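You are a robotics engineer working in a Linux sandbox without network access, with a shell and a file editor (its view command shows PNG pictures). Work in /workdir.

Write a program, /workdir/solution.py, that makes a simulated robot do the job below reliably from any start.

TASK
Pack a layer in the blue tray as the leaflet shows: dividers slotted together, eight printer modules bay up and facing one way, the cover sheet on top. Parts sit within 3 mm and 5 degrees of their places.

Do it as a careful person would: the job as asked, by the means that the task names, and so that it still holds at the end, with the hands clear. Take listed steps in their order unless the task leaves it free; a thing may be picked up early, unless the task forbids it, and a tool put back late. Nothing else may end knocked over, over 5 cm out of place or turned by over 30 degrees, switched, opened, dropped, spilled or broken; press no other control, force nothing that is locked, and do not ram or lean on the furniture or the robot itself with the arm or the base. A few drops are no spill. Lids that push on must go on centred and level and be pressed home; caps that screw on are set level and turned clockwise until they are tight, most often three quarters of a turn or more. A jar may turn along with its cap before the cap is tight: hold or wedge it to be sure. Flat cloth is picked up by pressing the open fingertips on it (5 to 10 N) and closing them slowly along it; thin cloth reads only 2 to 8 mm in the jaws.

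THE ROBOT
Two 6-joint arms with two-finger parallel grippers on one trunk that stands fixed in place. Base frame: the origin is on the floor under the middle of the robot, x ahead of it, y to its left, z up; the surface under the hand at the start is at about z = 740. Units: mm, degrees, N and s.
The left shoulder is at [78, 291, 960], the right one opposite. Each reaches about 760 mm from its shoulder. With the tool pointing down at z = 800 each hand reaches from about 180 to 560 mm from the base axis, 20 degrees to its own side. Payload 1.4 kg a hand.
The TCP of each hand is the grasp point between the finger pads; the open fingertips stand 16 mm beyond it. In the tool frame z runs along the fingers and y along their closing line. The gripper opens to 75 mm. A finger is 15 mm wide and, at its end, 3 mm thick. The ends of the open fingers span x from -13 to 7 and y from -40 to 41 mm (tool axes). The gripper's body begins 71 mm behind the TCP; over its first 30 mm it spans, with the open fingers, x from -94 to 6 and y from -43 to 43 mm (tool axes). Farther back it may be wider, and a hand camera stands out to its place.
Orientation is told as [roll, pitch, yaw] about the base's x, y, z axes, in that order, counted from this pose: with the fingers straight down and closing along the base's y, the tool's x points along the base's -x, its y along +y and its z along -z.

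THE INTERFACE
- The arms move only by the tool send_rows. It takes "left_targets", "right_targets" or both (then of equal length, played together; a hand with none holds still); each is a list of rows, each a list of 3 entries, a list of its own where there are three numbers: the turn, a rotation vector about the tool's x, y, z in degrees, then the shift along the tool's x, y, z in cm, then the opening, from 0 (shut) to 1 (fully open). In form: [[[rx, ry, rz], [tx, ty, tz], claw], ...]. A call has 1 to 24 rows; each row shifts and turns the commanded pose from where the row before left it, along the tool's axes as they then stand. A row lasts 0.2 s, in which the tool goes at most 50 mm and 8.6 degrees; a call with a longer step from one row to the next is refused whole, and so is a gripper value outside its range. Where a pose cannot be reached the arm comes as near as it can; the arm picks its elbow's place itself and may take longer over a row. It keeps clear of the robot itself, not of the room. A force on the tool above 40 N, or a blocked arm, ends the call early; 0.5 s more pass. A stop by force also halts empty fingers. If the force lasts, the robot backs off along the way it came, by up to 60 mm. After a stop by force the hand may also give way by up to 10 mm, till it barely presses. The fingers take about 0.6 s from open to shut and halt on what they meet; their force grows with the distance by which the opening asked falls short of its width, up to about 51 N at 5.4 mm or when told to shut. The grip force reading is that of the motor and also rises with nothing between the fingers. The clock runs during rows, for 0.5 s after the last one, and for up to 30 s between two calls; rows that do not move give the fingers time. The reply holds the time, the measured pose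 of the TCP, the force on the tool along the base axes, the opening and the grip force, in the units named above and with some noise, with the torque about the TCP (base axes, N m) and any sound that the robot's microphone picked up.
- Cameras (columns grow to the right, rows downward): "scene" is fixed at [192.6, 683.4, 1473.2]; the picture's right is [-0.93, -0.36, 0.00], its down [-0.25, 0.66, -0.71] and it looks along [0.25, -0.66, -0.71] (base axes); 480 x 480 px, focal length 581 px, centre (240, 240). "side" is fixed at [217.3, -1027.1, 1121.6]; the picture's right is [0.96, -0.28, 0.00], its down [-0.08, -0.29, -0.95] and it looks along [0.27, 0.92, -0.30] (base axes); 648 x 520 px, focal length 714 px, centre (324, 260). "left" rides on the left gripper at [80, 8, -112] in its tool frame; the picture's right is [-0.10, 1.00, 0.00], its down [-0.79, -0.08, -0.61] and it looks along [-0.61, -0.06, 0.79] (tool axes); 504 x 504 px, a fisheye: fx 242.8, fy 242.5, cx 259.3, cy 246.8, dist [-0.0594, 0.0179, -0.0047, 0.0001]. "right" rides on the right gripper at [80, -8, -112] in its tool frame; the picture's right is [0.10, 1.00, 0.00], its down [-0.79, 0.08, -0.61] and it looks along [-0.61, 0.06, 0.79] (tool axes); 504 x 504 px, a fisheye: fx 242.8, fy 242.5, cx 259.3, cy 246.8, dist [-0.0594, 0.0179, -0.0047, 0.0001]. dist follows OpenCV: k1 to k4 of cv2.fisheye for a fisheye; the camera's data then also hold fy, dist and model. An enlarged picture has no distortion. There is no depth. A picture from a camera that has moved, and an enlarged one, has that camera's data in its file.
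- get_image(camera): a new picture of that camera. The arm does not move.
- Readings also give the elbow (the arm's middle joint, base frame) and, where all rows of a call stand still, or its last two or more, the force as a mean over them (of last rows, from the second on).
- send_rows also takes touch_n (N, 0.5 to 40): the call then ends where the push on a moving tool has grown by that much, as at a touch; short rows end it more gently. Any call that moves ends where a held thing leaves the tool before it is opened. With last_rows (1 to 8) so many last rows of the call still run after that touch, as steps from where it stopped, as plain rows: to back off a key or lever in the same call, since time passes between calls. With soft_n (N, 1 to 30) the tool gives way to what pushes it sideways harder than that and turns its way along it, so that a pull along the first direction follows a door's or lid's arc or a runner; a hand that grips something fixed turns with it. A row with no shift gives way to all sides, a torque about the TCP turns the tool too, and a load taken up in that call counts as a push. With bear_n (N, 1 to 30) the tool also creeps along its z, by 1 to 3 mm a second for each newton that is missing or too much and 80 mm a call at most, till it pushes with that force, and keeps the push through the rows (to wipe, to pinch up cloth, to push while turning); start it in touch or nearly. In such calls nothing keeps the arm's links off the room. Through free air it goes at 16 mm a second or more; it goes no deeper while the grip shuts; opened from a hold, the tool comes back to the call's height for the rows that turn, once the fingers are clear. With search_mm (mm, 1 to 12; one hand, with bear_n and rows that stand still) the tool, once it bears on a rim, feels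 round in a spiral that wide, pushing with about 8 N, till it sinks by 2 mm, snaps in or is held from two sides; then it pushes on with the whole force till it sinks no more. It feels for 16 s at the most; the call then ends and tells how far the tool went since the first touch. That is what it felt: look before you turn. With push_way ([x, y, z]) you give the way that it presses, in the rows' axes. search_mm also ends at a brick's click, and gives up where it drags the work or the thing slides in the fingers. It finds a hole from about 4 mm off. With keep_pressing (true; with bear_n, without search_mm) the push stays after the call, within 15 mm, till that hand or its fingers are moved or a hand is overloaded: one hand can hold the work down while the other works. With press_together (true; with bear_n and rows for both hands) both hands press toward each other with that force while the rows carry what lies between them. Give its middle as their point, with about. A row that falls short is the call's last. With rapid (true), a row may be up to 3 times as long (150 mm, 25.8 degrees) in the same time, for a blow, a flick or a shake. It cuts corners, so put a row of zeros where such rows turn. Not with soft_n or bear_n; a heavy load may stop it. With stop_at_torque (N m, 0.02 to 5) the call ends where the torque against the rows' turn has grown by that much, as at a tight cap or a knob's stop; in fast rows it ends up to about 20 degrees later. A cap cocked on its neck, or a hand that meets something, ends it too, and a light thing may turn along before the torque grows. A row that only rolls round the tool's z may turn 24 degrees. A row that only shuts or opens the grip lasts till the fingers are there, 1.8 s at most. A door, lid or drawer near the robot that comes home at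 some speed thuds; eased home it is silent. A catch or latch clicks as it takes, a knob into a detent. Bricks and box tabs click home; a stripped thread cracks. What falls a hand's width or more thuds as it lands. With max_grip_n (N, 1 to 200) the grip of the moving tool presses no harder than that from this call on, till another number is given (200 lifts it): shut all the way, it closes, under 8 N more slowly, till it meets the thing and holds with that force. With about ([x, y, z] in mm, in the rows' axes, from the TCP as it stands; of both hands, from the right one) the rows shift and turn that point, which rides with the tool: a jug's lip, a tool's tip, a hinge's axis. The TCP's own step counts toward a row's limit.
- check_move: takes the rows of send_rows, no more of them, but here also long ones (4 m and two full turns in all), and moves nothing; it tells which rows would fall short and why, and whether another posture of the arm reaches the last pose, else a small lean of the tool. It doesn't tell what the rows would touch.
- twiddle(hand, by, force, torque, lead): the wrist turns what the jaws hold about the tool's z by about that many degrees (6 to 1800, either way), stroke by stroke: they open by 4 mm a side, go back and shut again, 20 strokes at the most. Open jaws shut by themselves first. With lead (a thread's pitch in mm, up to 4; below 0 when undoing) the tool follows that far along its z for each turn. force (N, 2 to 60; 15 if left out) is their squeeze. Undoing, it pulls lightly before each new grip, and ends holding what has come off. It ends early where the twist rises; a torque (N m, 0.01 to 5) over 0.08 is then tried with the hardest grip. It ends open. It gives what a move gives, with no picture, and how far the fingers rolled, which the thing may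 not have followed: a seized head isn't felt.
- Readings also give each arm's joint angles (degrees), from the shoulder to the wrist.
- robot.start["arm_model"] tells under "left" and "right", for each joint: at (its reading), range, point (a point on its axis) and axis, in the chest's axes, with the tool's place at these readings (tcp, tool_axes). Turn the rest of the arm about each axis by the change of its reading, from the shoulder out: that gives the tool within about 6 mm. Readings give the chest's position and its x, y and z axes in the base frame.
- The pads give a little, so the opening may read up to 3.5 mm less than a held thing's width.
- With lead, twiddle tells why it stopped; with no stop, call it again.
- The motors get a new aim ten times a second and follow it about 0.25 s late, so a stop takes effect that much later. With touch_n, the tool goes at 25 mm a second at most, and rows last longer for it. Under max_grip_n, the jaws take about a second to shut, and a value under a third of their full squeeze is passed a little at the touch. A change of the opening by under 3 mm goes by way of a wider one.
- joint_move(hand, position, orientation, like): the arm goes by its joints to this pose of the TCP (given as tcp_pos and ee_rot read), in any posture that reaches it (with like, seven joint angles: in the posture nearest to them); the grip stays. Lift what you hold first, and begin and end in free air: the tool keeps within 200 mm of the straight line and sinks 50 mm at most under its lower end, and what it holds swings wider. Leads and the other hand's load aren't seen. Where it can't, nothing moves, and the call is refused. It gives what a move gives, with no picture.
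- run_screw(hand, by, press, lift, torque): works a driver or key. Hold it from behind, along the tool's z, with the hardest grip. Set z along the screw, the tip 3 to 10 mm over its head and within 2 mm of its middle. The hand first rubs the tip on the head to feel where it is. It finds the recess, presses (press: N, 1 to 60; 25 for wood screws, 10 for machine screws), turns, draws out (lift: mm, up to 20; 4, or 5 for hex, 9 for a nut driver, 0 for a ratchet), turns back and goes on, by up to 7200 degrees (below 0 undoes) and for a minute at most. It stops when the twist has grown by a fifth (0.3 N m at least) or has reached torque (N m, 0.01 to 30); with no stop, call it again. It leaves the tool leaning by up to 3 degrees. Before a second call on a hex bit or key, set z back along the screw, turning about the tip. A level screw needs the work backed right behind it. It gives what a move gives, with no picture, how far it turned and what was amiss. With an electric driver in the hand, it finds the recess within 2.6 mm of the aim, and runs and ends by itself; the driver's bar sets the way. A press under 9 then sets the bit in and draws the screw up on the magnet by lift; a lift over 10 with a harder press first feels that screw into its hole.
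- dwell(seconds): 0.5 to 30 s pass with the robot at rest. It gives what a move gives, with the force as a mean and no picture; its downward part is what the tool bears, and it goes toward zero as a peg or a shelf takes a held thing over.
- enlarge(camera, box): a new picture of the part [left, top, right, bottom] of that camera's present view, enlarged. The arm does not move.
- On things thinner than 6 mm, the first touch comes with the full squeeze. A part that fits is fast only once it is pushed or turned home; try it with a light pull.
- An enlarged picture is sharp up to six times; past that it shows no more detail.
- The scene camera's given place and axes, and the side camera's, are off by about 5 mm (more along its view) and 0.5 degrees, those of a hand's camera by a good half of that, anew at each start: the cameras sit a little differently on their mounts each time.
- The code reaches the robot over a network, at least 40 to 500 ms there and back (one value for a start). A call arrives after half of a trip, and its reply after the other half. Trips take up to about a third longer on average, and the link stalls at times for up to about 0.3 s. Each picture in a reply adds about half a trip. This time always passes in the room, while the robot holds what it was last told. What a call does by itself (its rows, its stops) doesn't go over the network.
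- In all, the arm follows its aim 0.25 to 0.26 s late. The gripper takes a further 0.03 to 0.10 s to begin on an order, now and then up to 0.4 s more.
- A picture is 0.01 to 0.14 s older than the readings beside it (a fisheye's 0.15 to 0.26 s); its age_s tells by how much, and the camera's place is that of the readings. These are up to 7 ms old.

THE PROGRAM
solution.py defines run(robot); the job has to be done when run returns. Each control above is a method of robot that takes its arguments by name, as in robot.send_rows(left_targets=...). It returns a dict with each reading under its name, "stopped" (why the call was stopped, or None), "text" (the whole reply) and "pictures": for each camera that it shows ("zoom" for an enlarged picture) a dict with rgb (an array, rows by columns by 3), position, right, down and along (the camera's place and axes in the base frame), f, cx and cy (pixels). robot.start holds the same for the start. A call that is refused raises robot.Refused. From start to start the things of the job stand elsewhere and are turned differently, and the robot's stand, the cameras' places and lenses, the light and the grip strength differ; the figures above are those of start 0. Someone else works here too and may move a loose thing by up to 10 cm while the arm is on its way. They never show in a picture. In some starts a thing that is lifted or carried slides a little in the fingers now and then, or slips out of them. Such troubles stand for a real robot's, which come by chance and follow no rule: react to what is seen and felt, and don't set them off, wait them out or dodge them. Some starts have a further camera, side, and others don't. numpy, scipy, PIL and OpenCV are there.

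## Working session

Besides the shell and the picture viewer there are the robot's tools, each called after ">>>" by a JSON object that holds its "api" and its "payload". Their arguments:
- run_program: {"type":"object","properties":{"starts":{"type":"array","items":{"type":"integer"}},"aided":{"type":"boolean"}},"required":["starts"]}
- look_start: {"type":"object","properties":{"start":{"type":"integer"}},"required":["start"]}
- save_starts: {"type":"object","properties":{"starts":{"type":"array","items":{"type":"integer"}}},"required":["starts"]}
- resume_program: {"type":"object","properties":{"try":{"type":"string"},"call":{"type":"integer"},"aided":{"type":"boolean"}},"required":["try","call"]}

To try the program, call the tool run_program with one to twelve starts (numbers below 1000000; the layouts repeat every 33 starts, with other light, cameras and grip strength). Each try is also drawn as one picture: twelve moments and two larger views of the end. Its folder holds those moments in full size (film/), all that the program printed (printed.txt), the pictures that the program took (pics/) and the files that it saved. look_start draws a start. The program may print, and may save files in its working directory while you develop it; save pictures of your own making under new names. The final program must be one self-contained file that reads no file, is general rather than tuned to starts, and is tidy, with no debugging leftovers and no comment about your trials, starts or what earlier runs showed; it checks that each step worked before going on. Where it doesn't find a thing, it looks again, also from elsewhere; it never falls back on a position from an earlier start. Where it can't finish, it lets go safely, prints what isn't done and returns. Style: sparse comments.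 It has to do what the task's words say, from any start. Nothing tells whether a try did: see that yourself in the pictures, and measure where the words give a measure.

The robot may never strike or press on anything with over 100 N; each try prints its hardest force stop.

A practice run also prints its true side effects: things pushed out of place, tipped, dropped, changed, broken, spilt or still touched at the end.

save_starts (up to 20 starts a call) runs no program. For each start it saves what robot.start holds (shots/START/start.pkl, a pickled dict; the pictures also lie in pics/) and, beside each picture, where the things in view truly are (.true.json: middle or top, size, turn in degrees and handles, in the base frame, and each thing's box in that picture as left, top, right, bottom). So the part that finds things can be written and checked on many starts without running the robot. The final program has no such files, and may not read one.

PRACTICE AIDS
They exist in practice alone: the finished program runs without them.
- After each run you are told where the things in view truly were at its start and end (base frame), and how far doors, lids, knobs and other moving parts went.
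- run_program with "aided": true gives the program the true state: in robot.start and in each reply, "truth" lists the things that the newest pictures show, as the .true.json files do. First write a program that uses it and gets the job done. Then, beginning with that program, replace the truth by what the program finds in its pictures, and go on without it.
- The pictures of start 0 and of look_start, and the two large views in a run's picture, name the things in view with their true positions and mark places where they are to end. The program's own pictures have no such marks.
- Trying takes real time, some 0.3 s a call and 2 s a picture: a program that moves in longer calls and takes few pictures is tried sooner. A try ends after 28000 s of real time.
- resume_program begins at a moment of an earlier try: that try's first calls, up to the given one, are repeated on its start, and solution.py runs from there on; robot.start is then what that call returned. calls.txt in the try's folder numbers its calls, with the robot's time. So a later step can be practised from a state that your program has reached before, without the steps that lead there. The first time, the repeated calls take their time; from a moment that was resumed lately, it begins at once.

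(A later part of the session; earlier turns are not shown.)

>>> {"api": "run_program", "payload": {"starts": [246,250,258,261,237,248,244,241,234,231,253,239], "aided": true}}

```text
start 246: the program ran to its end; ended at 863 s after 576 calls; force stops 0; side effects: none; picture: runs/032_start246/film.png
truly, at the start (base frame, mm): blue layer tray middle [581.0, -266.0, 751.0], turned -91.0 degrees; long divider middle [422.0, -257.0, 756.0], turned -91.0 degrees; short divider middle [392.0, -257.0, 756.0], turned -91.0 degrees; short divider middle [362.0, -256.0, 756.0], turned -91.0 degrees; short divider middle [332.0, -256.0, 756.0], turned -91.0 degrees; finished printer module middle [366.0, 72.0, 759.0], turned -116.0 degrees; finished printer module middle [356.0, -99.0, 756.0], turned 32.0 degrees; finished printer module middle [459.0, 138.0, 759.0], turned -86.0 degrees; finished printer module middle [462.0, 36.0, 759.0], turned -88.0 degrees; finished printer module middle [586.0, 147.0, 759.0], turned 76.0 degrees; finished printer module middle [559.0, 8.0, 759.0], turned -54.0 degrees; finished printer module middle [753.0, 37.0, 756.0], turned 55.0 degrees; finished printer module middle [746.0, 207.0, 756.0], turned 96.0 degrees; cover sheet middle [483.0, -549.0, 776.0], turned -4.0 degrees; divider rack middle [377.0, -256.0, 746.0], turned -91.0 degrees; feed card middle [504.0, 88.0, 741.0], turned -89.0 degrees
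truly, at the end (base frame, mm): blue layer tray middle [564.0, -267.0, 751.0], turned -91.0 degrees; long divider middle [565.0, -267.0, 755.0], turned 89.0 degrees; short divider middle [564.0, -267.0, 755.0], turned 179.0 degrees; short divider middle [563.0, -348.0, 755.0], turned 179.0 degrees; short divider middle [566.0, -184.0, 755.0], turned 179.0 degrees; finished printer module middle [526.0, -389.0, 760.0], turned -91.0 degrees; finished printer module middle [598.0, -391.0, 760.0], turned -91.0 degrees; finished printer module middle [603.0, -144.0, 760.0], turned -91.0 degrees; finished printer module middle [601.0, -227.0, 760.0], turned -91.0 degrees; finished printer module middle [528.0, -309.0, 760.0], turned -89.0 degrees; finished printer module middle [598.0, -309.0, 760.0], turned -91.0 degrees; finished printer module middle [532.0, -142.0, 760.0], turned -92.0 degrees; finished printer module middle [529.0, -225.0, 760.0], turned -92.0 degrees; cover sheet middle [563.0, -266.0, 777.0], turned 89.0 degrees; power lead middle [404.0, 450.0, 743.0]; network lead middle [405.0, 340.0, 743.0]
t 863 wall 1474 troubles 0  D [1.  0.  1.1 1.2] P [0.9 1.2 2.  1.3 1.6 0.5 1.6 0.8] C [1.4]

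start 250: the program ran to its end; ended at 1199 s after 765 calls; force stops 0; side effects: none; picture: runs/032_start250/film.png
truly, at the start (base frame, mm): blue layer tray middle [504.0, -300.0, 751.0], turned -85.0 degrees; long divider middle [390.0, -280.0, 756.0], turned -90.0 degrees; short divider middle [360.0, -280.0, 756.0], turned -90.0 degrees; short divider middle [330.0, -280.0, 756.0], turned -90.0 degrees; short divider middle [300.0, -280.0, 756.0], turned -90.0 degrees; finished printer module middle [308.0, 85.0, 759.0], turned 100.0 degrees; finished printer module middle [304.0, -155.0, 756.0], turned 101.0 degrees; finished printer module middle [568.0, 141.0, 760.0], turned -33.0 degrees; finished printer module middle [365.0, -34.0, 759.0], turned 114.0 degrees; finished printer module middle [511.0, -1.0, 759.0], turned -9.0 degrees; finished printer module middle [346.0, 199.0, 756.0], turned -171.0 degrees; finished printer module middle [759.0, 57.0, 756.0], turned 127.0 degrees; finished printer module middle [621.0, -23.0, 760.0], turned -158.0 degrees; cover sheet middle [448.0, -608.0, 776.0], turned 8.0 degrees; divider rack middle [345.0, -280.0, 746.0], turned -90.0 degrees; feed card middle [462.0, 21.0, 741.0], turned -88.0 degrees
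truly, at the end (base frame, mm): blue layer tray middle [504.0, -300.0, 751.0], turned -85.0 degrees; long divider middle [504.0, -300.0, 755.0], turned 95.0 degrees; short divider middle [504.0, -300.0, 755.0], turned 5.0 degrees; short divider middle [511.0, -382.0, 755.0], turned -175.0 degrees; short divider middle [498.0, -218.0, 755.0], turned -176.0 degrees; finished printer module middle [529.0, -174.0, 760.0], turned -85.0 degrees; finished printer module middle [536.0, -257.0, 760.0], turned -86.0 degrees; finished printer module middle [472.0, -344.0, 760.0], turned -86.0 degrees; finished printer module middle [542.0, -338.0, 760.0], turned -85.0 degrees; finished printer module middle [551.0, -419.0, 760.0], turned -85.0 degrees; finished printer module middle [480.0, -425.0, 760.0], turned -85.0 degrees; finished printer module middle [460.0, -181.0, 760.0], turned -85.0 degrees; finished printer module middle [466.0, -260.0, 760.0], turned -86.0 degrees; cover sheet middle [503.0, -299.0, 777.0], turned 94.0 degrees; power lead middle [354.0, 400.0, 743.0]; power plug middle [454.0, 426.0, 746.0], turned -90.0 degrees
t 1198 wall 2015 troubles 1  D [0.  0.  0.3 1.2] P [1.  1.1 0.7 0.5 1.5 0.6 1.7 2.2] C [1.4]

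start 258: the program ran to its end; ended at 972 s after 579 calls; force stops 0; side effects: none; picture: runs/032_start258/film.png
truly, at the start (base frame, mm): blue layer tray middle [529.0, -292.0, 751.0], turned -97.0 degrees; long divider middle [362.0, -327.0, 756.0], turned -90.0 degrees; short divider middle [332.0, -327.0, 756.0], turned -90.0 degrees; short divider middle [302.0, -327.0, 756.0], turned -90.0 degrees; short divider middle [272.0, -327.0, 756.0], turned -90.0 degrees; finished printer module middle [302.0, 15.0, 759.0], turned 157.0 degrees; finished printer module middle [316.0, -85.0, 760.0], turned 53.0 degrees; finished printer module middle [375.0, 134.0, 758.0], turned -112.0 degrees; finished printer module middle [417.0, -38.0, 759.0], turned -85.0 degrees; finished printer module middle [496.0, 71.0, 759.0], turned -89.0 degrees; finished printer module middle [504.0, -31.0, 759.0], turned -86.0 degrees; finished printer module middle [758.0, 32.0, 756.0], turned -51.0 degrees; finished printer module middle [582.0, 12.0, 759.0], turned 101.0 degrees; cover sheet middle [436.0, -625.0, 776.0], turned -10.0 degrees; divider rack middle [317.0, -327.0, 746.0], turned -90.0 degrees; feed card middle [455.0, 17.0, 741.0], turned -85.0 degrees
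truly, at the end (base frame, mm): blue layer tray middle [528.0, -292.0, 751.0], turned -97.0 degrees; long divider middle [529.0, -292.0, 755.0], turned -97.0 degrees; short divider middle [529.0, -292.0, 755.0], turned -8.0 degrees; short divider middle [518.0, -373.0, 755.0], turned -8.0 degrees; short divider middle [540.0, -210.0, 755.0], turned -8.0 degrees; finished printer module middle [488.0, -327.0, 760.0], turned -96.0 degrees; finished printer module middle [581.0, -175.0, 760.0], turned -98.0 degrees; finished printer module middle [478.0, -409.0, 760.0], turned -97.0 degrees; finished printer module middle [549.0, -418.0, 760.0], turned -97.0 degrees; finished printer module middle [570.0, -255.0, 760.0], turned -96.0 degrees; finished printer module middle [559.0, -337.0, 760.0], turned -98.0 degrees; finished printer module middle [511.0, -165.0, 760.0], turned -98.0 degrees; finished printer module middle [499.0, -246.0, 760.0], turned -101.0 degrees; cover sheet middle [527.0, -292.0, 777.0], turned 82.0 degrees; power lead middle [354.0, 400.0, 743.0]; divider rack middle [317.0, -327.0, 746.0], turned -90.0 degrees
t 971 wall 1649 troubles 0  D [1.  1.  0.4 2.1] P [1.5 3.4 0.9 1.3 2.3 1.3 2.8 1.3] C [1.]

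start 261: the program ran to its end; ended at 1193 s after 772 calls; force stops 0; side effects: none; picture: runs/032_start261/film.png
truly, at the start (base frame, mm): blue layer tray middle [560.0, -128.0, 751.0], turned -87.0 degrees; long divider middle [446.0, -137.0, 756.0], turned -92.0 degrees; short divider middle [416.0, -136.0, 756.0], turned -92.0 degrees; short divider middle [386.0, -135.0, 756.0], turned -92.0 degrees; short divider middle [356.0, -134.0, 756.0], turned -92.0 degrees; finished printer module middle [342.0, 311.0, 758.0], turned -11.0 degrees; finished printer module middle [350.0, 204.0, 758.0], turned -156.0 degrees; finished printer module middle [658.0, 125.0, 759.0], turned -103.0 degrees; finished printer module middle [379.0, 17.0, 756.0], turned -159.0 degrees; finished printer module middle [477.0, 166.0, 759.0], turned 89.0 degrees; finished printer module middle [555.0, 134.0, 759.0], turned -91.0 degrees; finished printer module middle [712.0, 355.0, 756.0], turned -47.0 degrees; finished printer module middle [766.0, 171.0, 756.0], turned -36.0 degrees; cover sheet middle [493.0, -405.0, 776.0], turned -1.0 degrees; divider rack middle [401.0, -136.0, 746.0], turned -92.0 degrees; feed card middle [510.0, 185.0, 741.0], turned -90.0 degrees
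truly, at the end (base frame, mm): blue layer tray middle [544.0, -132.0, 751.0], turned -87.0 degrees; long divider middle [543.0, -132.0, 755.0], turned -87.0 degrees; short divider middle [544.0, -132.0, 755.0], turned -177.0 degrees; short divider middle [548.0, -214.0, 755.0], turned -177.0 degrees; short divider middle [540.0, -50.0, 755.0], turned -178.0 degrees; finished printer module middle [510.0, -175.0, 760.0], turned -87.0 degrees; finished printer module middle [515.0, -257.0, 760.0], turned -87.0 degrees; finished printer module middle [578.0, -89.0, 760.0], turned -87.0 degrees; finished printer module middle [581.0, -171.0, 760.0], turned -88.0 degrees; finished printer module middle [507.0, -93.0, 760.0], turned -87.0 degrees; finished printer module middle [585.0, -252.0, 760.0], turned -87.0 degrees; finished printer module middle [573.0, -8.0, 760.0], turned -88.0 degrees; finished printer module middle [503.0, -12.0, 760.0], turned -88.0 degrees; cover sheet middle [545.0, -132.0, 777.0], turned 92.0 degrees; network lead middle [405.0, 440.0, 743.0]; power lead middle [404.0, 550.0, 743.0]
t 1192 wall 1949 troubles 4  D [1.  0.  0.3 0.3] P [1.2 0.6 1.2 0.1 0.1 1.1 0.8 1.1] C [1.]

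start 237: the program ran to its end; ended at 1174 s after 790 calls; force stops 0; side effects: none; picture: runs/032_start237/film.png
truly, at the start (base frame, mm): blue layer tray middle [580.0, -295.0, 751.0], turned -88.0 degrees; long divider middle [467.0, -294.0, 756.0], turned -94.0 degrees; short divider middle [437.0, -292.0, 756.0], turned -94.0 degrees; short divider middle [407.0, -290.0, 756.0], turned -94.0 degrees; short divider middle [377.0, -287.0, 756.0], turned -94.0 degrees; finished printer module middle [498.0, -18.0, 759.0], turned -164.0 degrees; finished printer module middle [344.0, -36.0, 759.0], turned -120.0 degrees; finished printer module middle [362.0, 209.0, 756.0], turned 12.0 degrees; finished printer module middle [453.0, 79.0, 759.0], turned 87.0 degrees; finished printer module middle [358.0, -147.0, 756.0], turned -156.0 degrees; finished printer module middle [527.0, 185.0, 756.0], turned 130.0 degrees; finished printer module middle [744.0, 95.0, 756.0], turned 11.0 degrees; finished printer module middle [648.0, -67.0, 758.0], turned 74.0 degrees; cover sheet middle [486.0, -608.0, 776.0], turned -4.0 degrees; power lead middle [404.0, 400.0, 743.0]; network lead middle [405.0, 290.0, 743.0]
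truly, at the end (base frame, mm): blue layer tray middle [562.0, -293.0, 751.0], turned -87.0 degrees; long divider middle [562.0, -293.0, 755.0], turned 93.0 degrees; short divider middle [562.0, -293.0, 755.0], turned -177.0 degrees; short divider middle [565.0, -375.0, 755.0], turned -177.0 degrees; short divider middle [558.0, -212.0, 755.0], turned -177.0 degrees; finished printer module middle [595.0, -252.0, 760.0], turned -87.0 degrees; finished printer module middle [533.0, -418.0, 760.0], turned -88.0 degrees; finished printer module middle [591.0, -170.0, 760.0], turned -88.0 degrees; finished printer module middle [601.0, -334.0, 760.0], turned -88.0 degrees; finished printer module middle [603.0, -415.0, 760.0], turned -87.0 degrees; finished printer module middle [529.0, -336.0, 760.0], turned -87.0 degrees; finished printer module middle [522.0, -173.0, 760.0], turned -87.0 degrees; finished printer module middle [525.0, -254.0, 760.0], turned -88.0 degrees; cover sheet middle [562.0, -294.0, 777.0], turned 92.0 degrees; power lead middle [404.0, 400.0, 743.0]; network lead middle [405.0, 290.0, 743.0]
t 1173 wall 1985 troubles 2  D [0.  0.  1.3 0.9] P [1.8 0.6 1.7 2.7 1.1 0.3 1.7 0.1] C [1.]

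start 248: the program ran to its end; ended at 1319 s after 835 calls; force stops 0; side effects: none; picture: runs/032_start248/film.png
truly, at the start (base frame, mm): blue layer tray middle [608.0, -263.0, 751.0], turned 97.0 degrees; long divider middle [458.0, -277.0, 756.0], turned -99.0 degrees; short divider middle [428.0, -273.0, 756.0], turned -99.0 degrees; short divider middle [398.0, -268.0, 756.0], turned -99.0 degrees; short divider middle [369.0, -263.0, 756.0], turned -99.0 degrees; finished printer module middle [355.0, 159.0, 759.0], turned 177.0 degrees; finished printer module middle [379.0, 34.0, 759.0], turned -93.0 degrees; finished printer module middle [625.0, 260.0, 756.0], turned -145.0 degrees; finished printer module middle [467.0, 34.0, 759.0], turned -89.0 degrees; finished printer module middle [360.0, -129.0, 756.0], turned 43.0 degrees; finished printer module middle [496.0, 187.0, 758.0], turned 123.0 degrees; finished printer module middle [611.0, 102.0, 759.0], turned -52.0 degrees; finished printer module middle [744.0, 99.0, 756.0], turned 168.0 degrees; cover sheet middle [608.0, -561.0, 776.0], turned 1.0 degrees; divider rack middle [413.0, -270.0, 746.0], turned -99.0 degrees; power lead middle [404.0, 450.0, 743.0]
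truly, at the end (base frame, mm): blue layer tray middle [576.0, -264.0, 751.0], turned 96.0 degrees; long divider middle [576.0, -264.0, 755.0], turned -84.0 degrees; short divider middle [576.0, -264.0, 755.0], turned -174.0 degrees; short divider middle [585.0, -346.0, 755.0], turned -174.0 degrees; short divider middle [568.0, -182.0, 755.0], turned -174.0 degrees; finished printer module middle [544.0, -310.0, 760.0], turned -82.0 degrees; finished printer module middle [556.0, -390.0, 760.0], turned -85.0 degrees; finished printer module middle [537.0, -227.0, 760.0], turned -84.0 degrees; finished printer module middle [625.0, -382.0, 760.0], turned -84.0 degrees; finished printer module middle [607.0, -219.0, 760.0], turned -83.0 degrees; finished printer module middle [601.0, -138.0, 760.0], turned -85.0 degrees; finished printer module middle [614.0, -300.0, 760.0], turned -89.0 degrees; finished printer module middle [531.0, -145.0, 760.0], turned -84.0 degrees; cover sheet middle [576.0, -262.0, 777.0], turned 96.0 degrees; power lead middle [404.0, 450.0, 743.0]; network lead middle [405.0, 340.0, 743.0]
t 1318 wall 2098 troubles 2  D [0.  0.  0.6 0.7] P [2.2 2.  0.1 1.5 0.7 3.  1.6 2.7] C [2.]

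start 244: the program ran to its end; ended at 1152 s after 682 calls; force stops 0; side effects: none; picture: runs/032_start244/film.png
truly, at the start (base frame, mm): blue layer tray middle [477.0, -126.0, 751.0], turned 92.0 degrees; long divider middle [355.0, -141.0, 756.0], turned -96.0 degrees; short divider middle [325.0, -138.0, 756.0], turned -96.0 degrees; short divider middle [295.0, -135.0, 756.0], turned -96.0 degrees; short divider middle [265.0, -132.0, 756.0], turned -96.0 degrees; finished printer module middle [225.0, 261.0, 758.0], turned 98.0 degrees; finished printer module middle [356.0, 147.0, 759.0], turned 42.0 degrees; finished printer module middle [367.0, 253.0, 759.0], turned 170.0 degrees; finished printer module middle [473.0, 122.0, 759.0], turned 117.0 degrees; finished printer module middle [479.0, 274.0, 759.0], turned -163.0 degrees; finished printer module middle [758.0, 164.0, 756.0], turned 175.0 degrees; finished printer module middle [356.0, 350.0, 756.0], turned -179.0 degrees; finished printer module middle [610.0, 144.0, 758.0], turned -29.0 degrees; cover sheet middle [349.0, -452.0, 776.0], turned -4.0 degrees; feed card middle [410.0, 185.0, 741.0], turned -90.0 degrees; divider rack middle [310.0, -136.0, 746.0], turned -96.0 degrees
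truly, at the end (base frame, mm): blue layer tray middle [477.0, -126.0, 751.0], turned 92.0 degrees; long divider middle [477.0, -126.0, 755.0], turned -88.0 degrees; short divider middle [477.0, -126.0, 755.0], turned -179.0 degrees; short divider middle [479.0, -208.0, 755.0], turned -179.0 degrees; short divider middle [475.0, -44.0, 755.0], turned -179.0 degrees; finished printer module middle [442.0, -86.0, 760.0], turned -89.0 degrees; finished printer module middle [515.0, -247.0, 760.0], turned -88.0 degrees; finished printer module middle [512.0, -83.0, 760.0], turned -87.0 degrees; finished printer module middle [444.0, -170.0, 760.0], turned -89.0 degrees; finished printer module middle [509.0, -2.0, 760.0], turned -88.0 degrees; finished printer module middle [440.0, -4.0, 760.0], turned -90.0 degrees; finished printer module middle [444.0, -250.0, 760.0], turned -88.0 degrees; finished printer module middle [515.0, -168.0, 760.0], turned -88.0 degrees; cover sheet middle [477.0, -126.0, 777.0], turned 92.0 degrees; network lead middle [305.0, 440.0, 743.0]; sheet rest middle [349.0, -452.0, 757.0], turned -4.0 degrees
t 1151 wall 1843 troubles 3  D [0.  0.  0.9 0.9] P [1.4 1.5 1.7 1.9 1.3 2.3 2.3 2.8] C [0.]

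start 241: the program ran to its end; ended at 1449 s after 771 calls; force stops 0; side effects: none; picture: runs/032_start241/film.png
truly, at the start (base frame, mm): blue layer tray middle [606.0, -109.0, 751.0], turned -101.0 degrees; long divider middle [433.0, -44.0, 756.0], turned -89.0 degrees; short divider middle [403.0, -44.0, 756.0], turned -89.0 degrees; short divider middle [373.0, -44.0, 756.0], turned -89.0 degrees; short divider middle [343.0, -45.0, 756.0], turned -89.0 degrees; finished printer module middle [352.0, 268.0, 759.0], turned -174.0 degrees; finished printer module middle [346.0, 114.0, 758.0], turned 126.0 degrees; finished printer module middle [467.0, 286.0, 759.0], turned -87.0 degrees; finished printer module middle [467.0, 184.0, 759.0], turned -89.0 degrees; finished printer module middle [555.0, 225.0, 759.0], turned -79.0 degrees; finished printer module middle [768.0, 282.0, 756.0], turned -1.0 degrees; finished printer module middle [643.0, 286.0, 759.0], turned -90.0 degrees; finished printer module middle [667.0, 170.0, 759.0], turned -180.0 degrees; cover sheet middle [546.0, -420.0, 776.0], turned 4.0 degrees; divider rack middle [388.0, -44.0, 746.0], turned -89.0 degrees; network lead middle [405.0, 490.0, 743.0]
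truly, at the end (base frame, mm): blue layer tray middle [606.0, -108.0, 751.0], turned -101.0 degrees; long divider middle [606.0, -109.0, 755.0], turned -101.0 degrees; short divider middle [606.0, -108.0, 755.0], turned 169.0 degrees; short divider middle [590.0, -189.0, 755.0], turned 169.0 degrees; short divider middle [621.0, -28.0, 755.0], turned 169.0 degrees; finished printer module middle [633.0, -157.0, 760.0], turned -101.0 degrees; finished printer module middle [547.0, -224.0, 760.0], turned -101.0 degrees; finished printer module middle [564.0, -142.0, 760.0], turned -100.0 degrees; finished printer module middle [616.0, -235.0, 760.0], turned -100.0 degrees; finished printer module middle [647.0, -76.0, 760.0], turned -101.0 degrees; finished printer module middle [593.0, 20.0, 760.0], turned -101.0 degrees; finished printer module middle [662.0, 7.0, 760.0], turned -101.0 degrees; finished printer module middle [579.0, -62.0, 760.0], turned -101.0 degrees; cover sheet middle [546.0, -420.0, 776.0], turned 4.0 degrees; network lead middle [405.0, 490.0, 743.0]; power lead middle [404.0, 600.0, 743.0]
Not done (the tray was lost from sight): checking the modules, the cover
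t 1449 wall 2224 troubles 7  D [1.  0.  0.6 0.8] P [2.1 2.3 0.5 1.  2.  2.2 2.1 1. ] C []

start 234: the program ran to its end; ended at 1464 s after 841 calls; force stops 0; side effects: none; picture: runs/032_start234/film.png
truly, at the start (base frame, mm): blue layer tray middle [597.0, -109.0, 751.0], turned 97.0 degrees; long divider middle [471.0, -91.0, 756.0], turned -91.0 degrees; short divider middle [441.0, -91.0, 756.0], turned -91.0 degrees; short divider middle [411.0, -90.0, 756.0], turned -91.0 degrees; short divider middle [381.0, -90.0, 756.0], turned -91.0 degrees; finished printer module middle [341.0, 348.0, 758.0], turned 70.0 degrees; finished printer module middle [353.0, 180.0, 760.0], turned 147.0 degrees; finished printer module middle [720.0, 357.0, 756.0], turned -18.0 degrees; finished printer module middle [377.0, 65.0, 756.0], turned -125.0 degrees; finished printer module middle [581.0, 344.0, 760.0], turned 40.0 degrees; finished printer module middle [588.0, 132.0, 758.0], turned 44.0 degrees; finished printer module middle [463.0, 394.0, 756.0], turned -71.0 degrees; finished printer module middle [746.0, 178.0, 756.0], turned -120.0 degrees; cover sheet middle [498.0, -409.0, 776.0], turned -6.0 degrees; divider rack middle [426.0, -91.0, 746.0], turned -91.0 degrees; network lead middle [405.0, 490.0, 743.0]
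truly, at the end (base frame, mm): blue layer tray middle [563.0, -120.0, 751.0], turned 96.0 degrees; long divider middle [564.0, -120.0, 755.0], turned -84.0 degrees; short divider middle [564.0, -120.0, 755.0], turned -174.0 degrees; short divider middle [573.0, -201.0, 755.0], turned -174.0 degrees; short divider middle [555.0, -39.0, 755.0], turned -174.0 degrees; finished printer module middle [514.0, -3.0, 760.0], turned -84.0 degrees; finished printer module middle [594.0, -76.0, 760.0], turned -83.0 degrees; finished printer module middle [534.0, -163.0, 760.0], turned -83.0 degrees; finished printer module middle [604.0, -158.0, 760.0], turned -85.0 degrees; finished printer module middle [405.0, 62.0, 756.0], turned -79.0 degrees; finished printer module middle [540.0, -246.0, 760.0], turned -83.0 degrees; finished printer module middle [612.0, -238.0, 760.0], turned -83.0 degrees; finished printer module middle [525.0, -83.0, 760.0], turned -83.0 degrees; cover sheet middle [498.0, -409.0, 776.0], turned -6.0 degrees; network lead middle [405.0, 490.0, 743.0]; sheet rest middle [498.0, -409.0, 757.0], turned -6.0 degrees
Not done (a cell is out of reach): checking the modules, the cover
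t 1463 wall 2274 troubles 6  D [1.  1.  1.5 0.8] P [2.1 0.6 2.1 2.1 1.  1.5 1.1] C []

start 231: the program ran to its end; ended at 1150 s after 582 calls; force stops 0; side effects: none; picture: runs/032_start231/film.png
truly, at the start (base frame, mm): blue layer tray middle [477.0, -142.0, 751.0], turned 96.0 degrees; long divider middle [355.0, -94.0, 756.0], turned -85.0 degrees; short divider middle [325.0, -96.0, 756.0], turned -85.0 degrees; short divider middle [296.0, -99.0, 756.0], turned -85.0 degrees; short divider middle [266.0, -101.0, 756.0], turned -85.0 degrees; finished printer module middle [241.0, 207.0, 760.0], turned 35.0 degrees; finished printer module middle [273.0, 86.0, 760.0], turned 97.0 degrees; finished printer module middle [348.0, 255.0, 759.0], turned 116.0 degrees; finished printer module middle [451.0, 100.0, 759.0], turned -11.0 degrees; finished printer module middle [455.0, 236.0, 759.0], turned -94.0 degrees; finished printer module middle [488.0, 339.0, 756.0], turned 4.0 degrees; finished printer module middle [607.0, 341.0, 756.0], turned 75.0 degrees; finished printer module middle [733.0, 141.0, 756.0], turned 114.0 degrees; cover sheet middle [374.0, -471.0, 776.0], turned 7.0 degrees; divider rack middle [310.0, -97.0, 746.0], turned -85.0 degrees; feed card middle [410.0, 185.0, 741.0], turned -90.0 degrees
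truly, at the end (base frame, mm): blue layer tray middle [477.0, -143.0, 751.0], turned 95.0 degrees; long divider middle [477.0, -143.0, 755.0], turned -85.0 degrees; short divider middle [477.0, -143.0, 755.0], turned -175.0 degrees; short divider middle [485.0, -225.0, 755.0], turned -175.0 degrees; short divider middle [469.0, -61.0, 755.0], turned -175.0 degrees; finished printer module middle [453.0, -268.0, 760.0], turned -84.0 degrees; finished printer module middle [516.0, -180.0, 760.0], turned -84.0 degrees; finished printer module middle [439.0, -105.0, 760.0], turned -85.0 degrees; finished printer module middle [524.0, -262.0, 760.0], turned -84.0 degrees; finished printer module middle [508.0, -99.0, 760.0], turned -85.0 degrees; finished printer module middle [501.0, -16.0, 760.0], turned -83.0 degrees; finished printer module middle [447.0, -186.0, 760.0], turned -84.0 degrees; finished printer module middle [432.0, -24.0, 760.0], turned -85.0 degrees; cover sheet middle [475.0, -144.0, 777.0], turned 95.0 degrees; network lead middle [305.0, 440.0, 743.0]; sheet rest middle [374.0, -471.0, 757.0], turned 7.0 degrees
t 1149 wall 1716 troubles 1  D [0.  0.  0.9 0.9] P [0.6 1.  0.5 1.5 0.3 1.4 1.6 0.8] C [2.2]

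start 253: the program ran to its end; ended at 1159 s after 698 calls; force stops 0; side effects: none; picture: runs/032_start253/film.png
truly, at the start (base frame, mm): blue layer tray middle [431.0, -206.0, 751.0], turned -76.0 degrees; long divider middle [290.0, -180.0, 756.0], turned -90.0 degrees; short divider middle [260.0, -180.0, 756.0], turned -90.0 degrees; short divider middle [230.0, -180.0, 756.0], turned -90.0 degrees; short divider middle [200.0, -180.0, 756.0], turned -90.0 degrees; finished printer module middle [227.0, 295.0, 756.0], turned 126.0 degrees; finished printer module middle [228.0, 83.0, 759.0], turned -93.0 degrees; finished printer module middle [317.0, 184.0, 759.0], turned -88.0 degrees; finished printer module middle [316.0, 82.0, 759.0], turned -90.0 degrees; finished printer module middle [474.0, 323.0, 756.0], turned -171.0 degrees; finished printer module middle [550.0, 114.0, 758.0], turned 165.0 degrees; finished printer module middle [415.0, 183.0, 759.0], turned 36.0 degrees; finished printer module middle [215.0, -31.0, 756.0], turned -155.0 degrees; cover sheet middle [317.0, -516.0, 776.0], turned -9.0 degrees; divider rack middle [245.0, -180.0, 746.0], turned -90.0 degrees; feed card middle [359.0, 132.0, 741.0], turned -91.0 degrees
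truly, at the end (base frame, mm): blue layer tray middle [431.0, -207.0, 751.0], turned -76.0 degrees; long divider middle [431.0, -206.0, 755.0], turned -76.0 degrees; short divider middle [431.0, -206.0, 755.0], turned -166.0 degrees; short divider middle [451.0, -286.0, 755.0], turned -166.0 degrees; short divider middle [412.0, -127.0, 755.0], turned -166.0 degrees; finished printer module middle [407.0, -255.0, 760.0], turned -76.0 degrees; finished printer module middle [475.0, -237.0, 760.0], turned -76.0 degrees; finished printer module middle [435.0, -78.0, 760.0], turned -76.0 degrees; finished printer module middle [495.0, -316.0, 760.0], turned -76.0 degrees; finished printer module middle [388.0, -176.0, 760.0], turned -77.0 degrees; finished printer module middle [367.0, -96.0, 760.0], turned -76.0 degrees; finished printer module middle [427.0, -333.0, 760.0], turned -75.0 degrees; finished printer module middle [458.0, -157.0, 760.0], turned -72.0 degrees; cover sheet middle [430.0, -205.0, 777.0], turned 104.0 degrees; sheet rest middle [317.0, -516.0, 757.0], turned -9.0 degrees; network lead middle [255.0, 390.0, 743.0]
t 1158 wall 1940 troubles 5  D [1.  1.  0.6 0.9] P [0.3 1.3 1.2 1.9 0.9 0.3 1.8 3.4] C [2.2]

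start 239: the program ran to its end; ended at 921 s after 542 calls; force stops 0; side effects: none; picture: runs/032_start239/film.png
truly, at the start (base frame, mm): blue layer tray middle [474.0, -207.0, 751.0], turned -88.0 degrees; long divider middle [356.0, -228.0, 756.0], turned -88.0 degrees; short divider middle [326.0, -229.0, 756.0], turned -88.0 degrees; short divider middle [296.0, -231.0, 756.0], turned -88.0 degrees; short divider middle [266.0, -232.0, 756.0], turned -88.0 degrees; finished printer module middle [556.0, 236.0, 756.0], turned -169.0 degrees; finished printer module middle [263.0, -98.0, 756.0], turned -168.0 degrees; finished printer module middle [357.0, 197.0, 758.0], turned 95.0 degrees; finished printer module middle [355.0, 30.0, 759.0], turned -88.0 degrees; finished printer module middle [661.0, 89.0, 756.0], turned 133.0 degrees; finished printer module middle [443.0, 32.0, 759.0], turned -90.0 degrees; finished printer module middle [529.0, 135.0, 759.0], turned -89.0 degrees; finished printer module middle [531.0, 33.0, 759.0], turned -93.0 degrees; cover sheet middle [353.0, -526.0, 776.0], turned -16.0 degrees; divider rack middle [311.0, -230.0, 746.0], turned -88.0 degrees; power lead middle [304.0, 450.0, 743.0]
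truly, at the end (base frame, mm): blue layer tray middle [474.0, -207.0, 751.0], turned -88.0 degrees; long divider middle [474.0, -207.0, 755.0], turned -88.0 degrees; short divider middle [474.0, -207.0, 755.0], turned -178.0 degrees; short divider middle [476.0, -289.0, 755.0], turned -178.0 degrees; short divider middle [471.0, -125.0, 755.0], turned -178.0 degrees; finished printer module middle [374.0, -109.0, 760.0], turned -88.0 degrees; finished printer module middle [444.0, -332.0, 760.0], turned -90.0 degrees; finished printer module middle [439.0, -250.0, 760.0], turned -88.0 degrees; finished printer module middle [511.0, -329.0, 760.0], turned -88.0 degrees; finished printer module middle [661.0, 89.0, 756.0], turned 133.0 degrees; finished printer module middle [510.0, -247.0, 760.0], turned -88.0 degrees; finished printer module middle [505.0, -84.0, 760.0], turned -89.0 degrees; finished printer module middle [508.0, -164.0, 760.0], turned -88.0 degrees; cover sheet middle [353.0, -526.0, 776.0], turned -16.0 degrees; power lead middle [304.0, 450.0, 743.0]; sheet rest middle [353.0, -526.0, 757.0], turned -16.0 degrees
Not done (a module was missed): module 7, module 8, checking the modules, the cover
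t 920 wall 1461 troubles 6  D [0.  0.  0.9 0.1] P [1.1 1.7 2.3 0.5 1.2 0.9] C []
```

```bash
cd /workdir && cp solution.py solution_run032.py && for s in 246 250 258 261 237 248 244 241 234 231 253 239; do echo "== $s"; grep "TROUBLE\|STOPPED\|SOUND\|FAR" runs/032_start$s/log.txt | cut -c1-160; done
```

```text
== 246
== 250
[243 359] TROUBLE place_divider (0,) a divider does not go in
== 258
== 261
[519 801] TROUBLE fill_cell (5,) the fingers do not get down to a module
[530 816] TROUBLE fill_cell (5,) the fingers do not get down to a module
[642 1001] TROUBLE fill_cell (7,) a module does not sit in the fingers as it should
[648 1009] TROUBLE fill_cell (7,) a module was not where it had been
== 237
[494 730] TROUBLE fill_cell (5,) the fingers do not get down to a module
[698 1047] TROUBLE check_cells () the fingers do not get down to a module
== 248
[559 861] TROUBLE fill_cell (5,) a module was missed
[795 1246] TROUBLE place_cover () the cover does not sit in its place
== 244
[238 401] STOPPED clock: 401.1
[238 401] TROUBLE fill_cell (0,) the right arm was stopped: stopped in row 1 (right hand): the held thing left the tool; the commanded pose is now the measured 
[292 492] TROUBLE fill_cell (1,) the fingers do not get down to a module
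[503 849] TROUBLE fill_cell (6,) a module was not where it had been
== 241
[401 754] TROUBLE fill_cell (3,) the tray was lost from sight
[550 1047] TROUBLE fill_cell (7,) a module was missed
[642 1218] TROUBLE check_cells () the tray was lost from sight
[675 1280] TROUBLE check_cells () the tray was lost from sight
[705 1331] TROUBLE check_cells () the tray was lost from sight
[735 1382] TROUBLE check_cells () the tray was lost from sight
[766 1435] TROUBLE check_cells () the tray was lost from sight
== 234
[544 970] TROUBLE fill_cell (4,) the fingers do not get down to a module
[731 1301] TROUBLE check_cells () the tray was lost from sight
[770 1367] TROUBLE check_cells () the fingers do not get down to a module
[806 1422] TROUBLE check_cells () a module does not sit in the fingers as it should
[823 1434] TROUBLE check_cells () a cell is out of reach
[839 1451] TROUBLE check_cells () a cell is out of reach
== 231
[430 846] TROUBLE fill_cell (5,) a place is out of the left arm's reach
== 253
[102 197] TROUBLE place_divider (0,) the tray was lost from sight
[533 907] TROUBLE check_cells () the fingers do not get down to a module
[563 944] TROUBLE check_cells () the fingers do not get down to a module
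[635 1050] TROUBLE place_cover () the tray was lost from sight
[665 1100] TROUBLE place_cover () the cover does not sit in its place
== 239
[311 531] STOPPED clock: 530.9
[311 531] TROUBLE fill_cell (3,) the right arm was stopped: stopped in row 1 (left hand): the held thing left the tool; the commanded pose is now the measured o
[488 825] STOPPED clock: 825.1
[488 825] TROUBLE fill_cell (6,) the right arm was stopped: stopped in row 13 (right hand): the held thing left the tool; the commanded pose is now the measured
[510 860] TROUBLE fill_cell (6,) a module was missed
[522 880] TROUBLE fill_cell (6,) the fingers do not get down to a module
[532 900] TROUBLE fill_cell (6,) the fingers do not get down to a module
[539 912] TROUBLE fill_cell (6,) a module was missed
```

```bash
cd /workdir && W=200 ./lg 32 239 'STEP module 7' 90
```

```text
[458 759] STEP module 7
[458 759] MOVE 6 left relay 0.0 [544.75 250. 757.15] -168.35 grip 3.5 0.0 [325. -5. 756.5]
[459 764] route arch (np.float64(3.571428571428571), 6, np.float64(0.06666666666666667))
[461 768] lift 6.17
[461 768] at module [3.54 -1.6 0.19 -0.76 -0.37 -0.18] [0.93 0.97 0.97] vs truth [-15.04 14.86 1.35] yaw 0.5 tilt 0
[464 774] gripped 3.4 [0.39 -0.06 -0.54 0.16 -0.03 0.12]
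[466 776] held [33.19 -14.7 3.34] [0.09 3.15 -0.01 0.56 0.02 0.09] [0.91 0.96 0.96]
[470 787] held [33.2 -14.14 3.55] [0.04 -0.4 -0. 0.85 -0.01 -0.18] [0.96 0.96 0.97]
[476 799] MOVE 6 right cell 0.0 [325.85 -7.82 759.79] -139.97 grip 3.5 0.0 [435.81 -161.37 760.]
[480 809] lift -1.24
[480 809] at module [-2.98 1.29 -0.34 -8.48 2.51 -1.31] [0.96 0.97 0.98] vs truth [-5.04 6.1 0.46] yaw 0.6 tilt 8
[484 817] gripped 3.4 [1.92 -0.31 -0.13 -0.08 0.06 -0.19]
[486 819] held [-33.2 -12.96 7.77] [-0.09 0.16 0.07 0.41 0.07 -0.07] [0.98 0.98 0.98]
[488 825] STOPPED clock: 825.1
left_tcp_pos: [316.2, 453.9, 977.4]
left_ee_rot: [3.0, -3.4, 22.2]
left_force: [-0.5, -0.4, -0.7]
left_wrist_torque: [-0.05, 0.0, -0.02]
left_width: 15.2
left_grasp_force: 0.1
left_joint angles: [-28.6, 11.9, 0.0, 91.6, 72.8, 92.6, -6.4]
left_elbow: [123.1, 335.1, 1218.2]
right_tcp_pos: [419.3, -135.1, 833.3]
right_ee_rot: [0.2, -8.6, 2.9]
right_force: [0.1, -0.1, 0.3]
right_wrist_torque: [0.0, -0.06, 0.04]
right_width: 0.0
right_grasp_force: 38.6
right_joint angles: [23.6, 34.7, 0.0, 92.4, 44.8, 92.9, 20.5]
right_elbow: [217.4, -233.3, 1176.5]
right joints allow a turn about the tool's z of: [100.0, -140.0]
chest position: [-0.1, -0.1, 959.8]
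chest axes: [[1.0, 0.0, 0.0], [0.0, 1.0, 0.0], [0.0, 0.0, 1.0]]
stopped in row 13 (right hand): the held thing left the tool; the commanded pose is now the measured one
[488 825] TROUBLE fill_cell (6,) the right arm was stopped: stopped in row 13 (right hand): the held thing left the tool; the commanded pose is now the measured one
[491 829] vantage right 360 58 -159.56
[494 831] candidate [373.79 -108.2] False 0.55 0.0 vs truth [-1.21 3.8 -4.] yaw -2.0 tilt 22
[495 831] candidate [619.79 -64.7] False 0.0 0.0 vs truth [114.79 19.3 -4.] yaw -76.0 tilt 0
[496 831] candidate [630.29 -109.7] False 0.44 0.0 vs truth [125.29 -25.7 -4.] yaw -76.0 tilt 0
[498 831] candidate [415.74 -100.8] True 0.63 0.24 vs truth [40.74 11.2 -0.07] yaw 0.5 tilt 22
[498 831] vantage left 360 58 163.44
[501 842] candidate [364. -99.5] False 0.44 0.0 vs truth [-11. 12.5 -4.] yaw -2.0 tilt 22
[502 842] lift 5.85
[502 842] candidate [649.25 105.2] True 0.94 0.85 vs truth [-11.75 16.2 1.5] yaw 1.1 tilt 0
[503 842] candidate [614.5 455.5] False 0.0 0.0 vs truth [-46.5 366.5 0.] yaw 47.0 tilt 0
[504 842] lift 2.25
[504 842] candidate [644.85 106.94] False 0.87 0.86 vs truth [-16.15 17.94 1.5] yaw 1.6 tilt 0
[504 842] MOVE 6 right cell 9.0 [415.74 -100.8 759.93] 92.46 grip 1.6 9.0 [434.56 -159.37 760.]
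[507 854] at module [-0.06 -0.33 -0. -0. -0. 0.1] [0.63 0.63 0.62] vs truth [41.08 11.16 -0.07] yaw 0.6 tilt 22
[510 860] gripped 0.2 [-0.36 -0.46 1.11 0.03 0.07 -0.05]
[510 860] TROUBLE fill_cell (6,) a module was missed
[512 863] MOVE 6 right cell 9.03 [416.08 -100.84 759.93] 92.55 grip 15 4.0 [434.99 -159.39 760.]
[515 866] at module [-0.74 -1.28 -0.01 0. 0. -0.1] [0.63 0.63 0.62] vs truth [42.39 10.47 -0.07] yaw 0.4 tilt 22
[522 880] TROUBLE fill_cell (6,) the fingers do not get down to a module
[523 881] MOVE 6 right cell 12.16 [417.39 -101.53 759.93] 92.45 grip 15 5.5 [436.2 -160.11 760.]
[524 882] route arch (np.float64(1.0), 2, np.float64(0.0))
[527 890] at module [0.08 0.97 0. -0. -0. 0.47] [0.63 0.63 0.62] vs truth [41.42 10.51 -0.07] yaw 0.9 tilt 22
[532 900] TROUBLE fill_cell (6,) the fingers do not get down to a module
[533 902] MOVE 6 right cell 12.43 [416.42 -101.49 759.93] 92.92 grip 1.6 10.5 [435.72 -159.92 760.]
[536 905] at module [1.19 -0.3 0. 0. 0. -0.08] [0.63 0.63 0.62] vs truth [42.66 8.71 -0.07] yaw 0.8 tilt 21
[539 912] gripped 0.1 [0. -1.43 0.35 0.13 -0.04 -0.14]
[539 912] TROUBLE fill_cell (6,) a module was missed
```

```bash
cd /workdir && python dev/lk.py 32_239:492:498 view=-1 cols=3 h=520 2>&1 | tail -15; cat dev/lk.py dev/dbg.py
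```

```text
Traceback (most recent call last):
  File "/workdir/dev/lk.py", line 13, in <module>
    c=c.split('.');n=at(run,int(c[0]),int(c[1]) if len(c)>1 else 0);d=load(run,n)
                     ~~^^^^^^^^^^^^^^^^^^^^^^^^^^^^^^^^^^^^^^^^^^^^
  File "/workdir/dev/lk.py", line 6, in at
    L=[int(m.group(1)) for l in open(rundir(run)+'/log.txt') for m in [re.match(r'\[%d \d+\] look (\d+)'%call,l)] if m];return L[k]
                                                                                                                               ~^^^
IndexError: list index out of range
"""python dev/lk.py run call... : looks made at these calls"""
import sys;sys.path.insert(0,'/workdir/dev')
from dbg import *
import re
def at(run,call,k=-1):
    L=[int(m.group(1)) for l in open(rundir(run)+'/log.txt') for m in [re.match(r'\[%d \d+\] look (\d+)'%call,l)] if m];return L[k]
if __name__=='__main__':
    o={k:eval(v) for k,v in(x.split('=') for x in sys.argv[1:] if '=' in x)};ims=[]
    for a in sys.argv[1:]:
        if '=' in a: continue
        run,*calls=a.split(':')
        for c in calls:
            c=c.split('.');n=at(run,int(c[0]),int(c[1]) if len(c)>1 else 0);d=load(run,n)
            for i,v in enumerate(d['views']):
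                if o.get('view',i)!=i and len(d['views'])>1: continue
                im=draw(v,[] if o.get('bare') else d['drawn'],2,o.get('crop'),only=d['measured']);cv2.putText(im,'%s %s %d %s'%(run,c[0],n,d['tag']),(8,34),0,1.1,(0,255,255),2);ims.append(im)
    mont('m.png',ims,o.get('cols',3),o.get('h',640))
import sys;sys.path.insert(0,'/workdir/dev');sys.path.insert(0,'/workdir')
import pickle,time,glob,json
from vis import *
from mont import mont
np.set_printoptions(precision=2,suppress=True,linewidth=170)
import shapes as _sh
SH={v:next(o for o in list(vars(_sh).values())+list(_sh.FINGERS.values()) if id(o)==k) for k,v in _sh.NAMES.items()}
def draw(view,bodies,scale=2,crop=None,gamma=0.8,only=None):
    im=cv2.resize((255*(view.rgb[...,::-1]/255)**gamma).astype(np.uint8),None,fx=scale,fy=scale,interpolation=cv2.INTER_CUBIC)
    placed=[(b.shape,inv(view.camera.world)@b.world) for b in bodies]
    for b,(s,T) in zip(bodies,placed):
        if only is not None and b not in only: continue
        p,uv,n,k,reach=outline(view,b,placed,2000)
        if not len(p): continue
        sh,ok,w=match_edges(view,uv,n,k,np.maximum(1.2*view.f[0]/reach,2))
        good=ok&(np.abs(sh)<np.maximum(1,.6*view.f[0]/reach))
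        for u,g in zip(uv,good):
            cv2.circle(im,tuple(((u+.5)*scale*16-8).round().astype(int)),16,(0,255,0) if g else (0,0,255),-1,cv2.LINE_AA,4)
    if crop is not None:
        c=[int(max(0,x)*scale) for x in crop];im=im[c[1]:c[3],c[0]:c[2]]
    return im
def rundir(run):
    if '_' in run and 'start' not in run: run='%03d_start%s'%(int(run.split('_')[0]),run.split('_')[1])
    return '/workdir/runs/'+run
def load(run,n,which='pose'):
    d=pickle.load(open(glob.glob(f'{rundir(run)}/looks/{n:03d}_*.pkl')[0],'rb'))
    B=[Body(SH.get(b['name']),b[which]) for b in d['bodies']]
    for b,r in zip(B,d['bodies']): b.on=None if r['on'] is None else B[r['on']];b.name=r['name'];b.shaded=r.get('shaded',False)
    d['all']=B;d['drawn']=[b for b,r in zip(B,d['bodies']) if r['drawn']];d['measured']=[b for b,r in zip(B,d['bodies']) if r['measured']]
    d['free']={b:r['sigma'] for b,r in zip(B,d['bodies']) if r['sigma'] is not None}
    d['views']=[View(dict(p,rgb=cv2.imdecode(p['rgb'],1)[...,::-1]),B[p['cam']],p['mat']) for p in d['pics']]
    return d
def refit(d,radii=None): fit(d['views'],d['drawn'],d['measured'],d['free'],radii or d['radii'])
def show(run,ns,cols=3,h=504,out='m.png',scale=2,crop=None,bare=False,which='pose',again=False,view=None,every=False):
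    ims=[]
    for n in ns:
        d=load(run,n,'before' if again else which)
        if again: refit(d);print(n,[(b.name,b.shares) for b in d['measured']])
        for i,v in enumerate(d['views']):
            if view is not None and i!=view: continue
            im=draw(v,[] if bare else d['drawn'],scale,crop,only=None if every else d['measured'])
            cv2.putText(im,'%d %s'%(n,d['tag']),(8,34),0,1.1,(0,255,255),2);ims.append(im)
    mont(out,ims,cols,h)
if __name__=='__main__':
    a=[x for x in sys.argv[2:] if x.isdigit()];o=dict(x.split('=') for x in sys.argv[2:] if '=' in x)
    show(sys.argv[1],[int(x) for x in a],**{k:eval(v) for k,v in o.items()})
```

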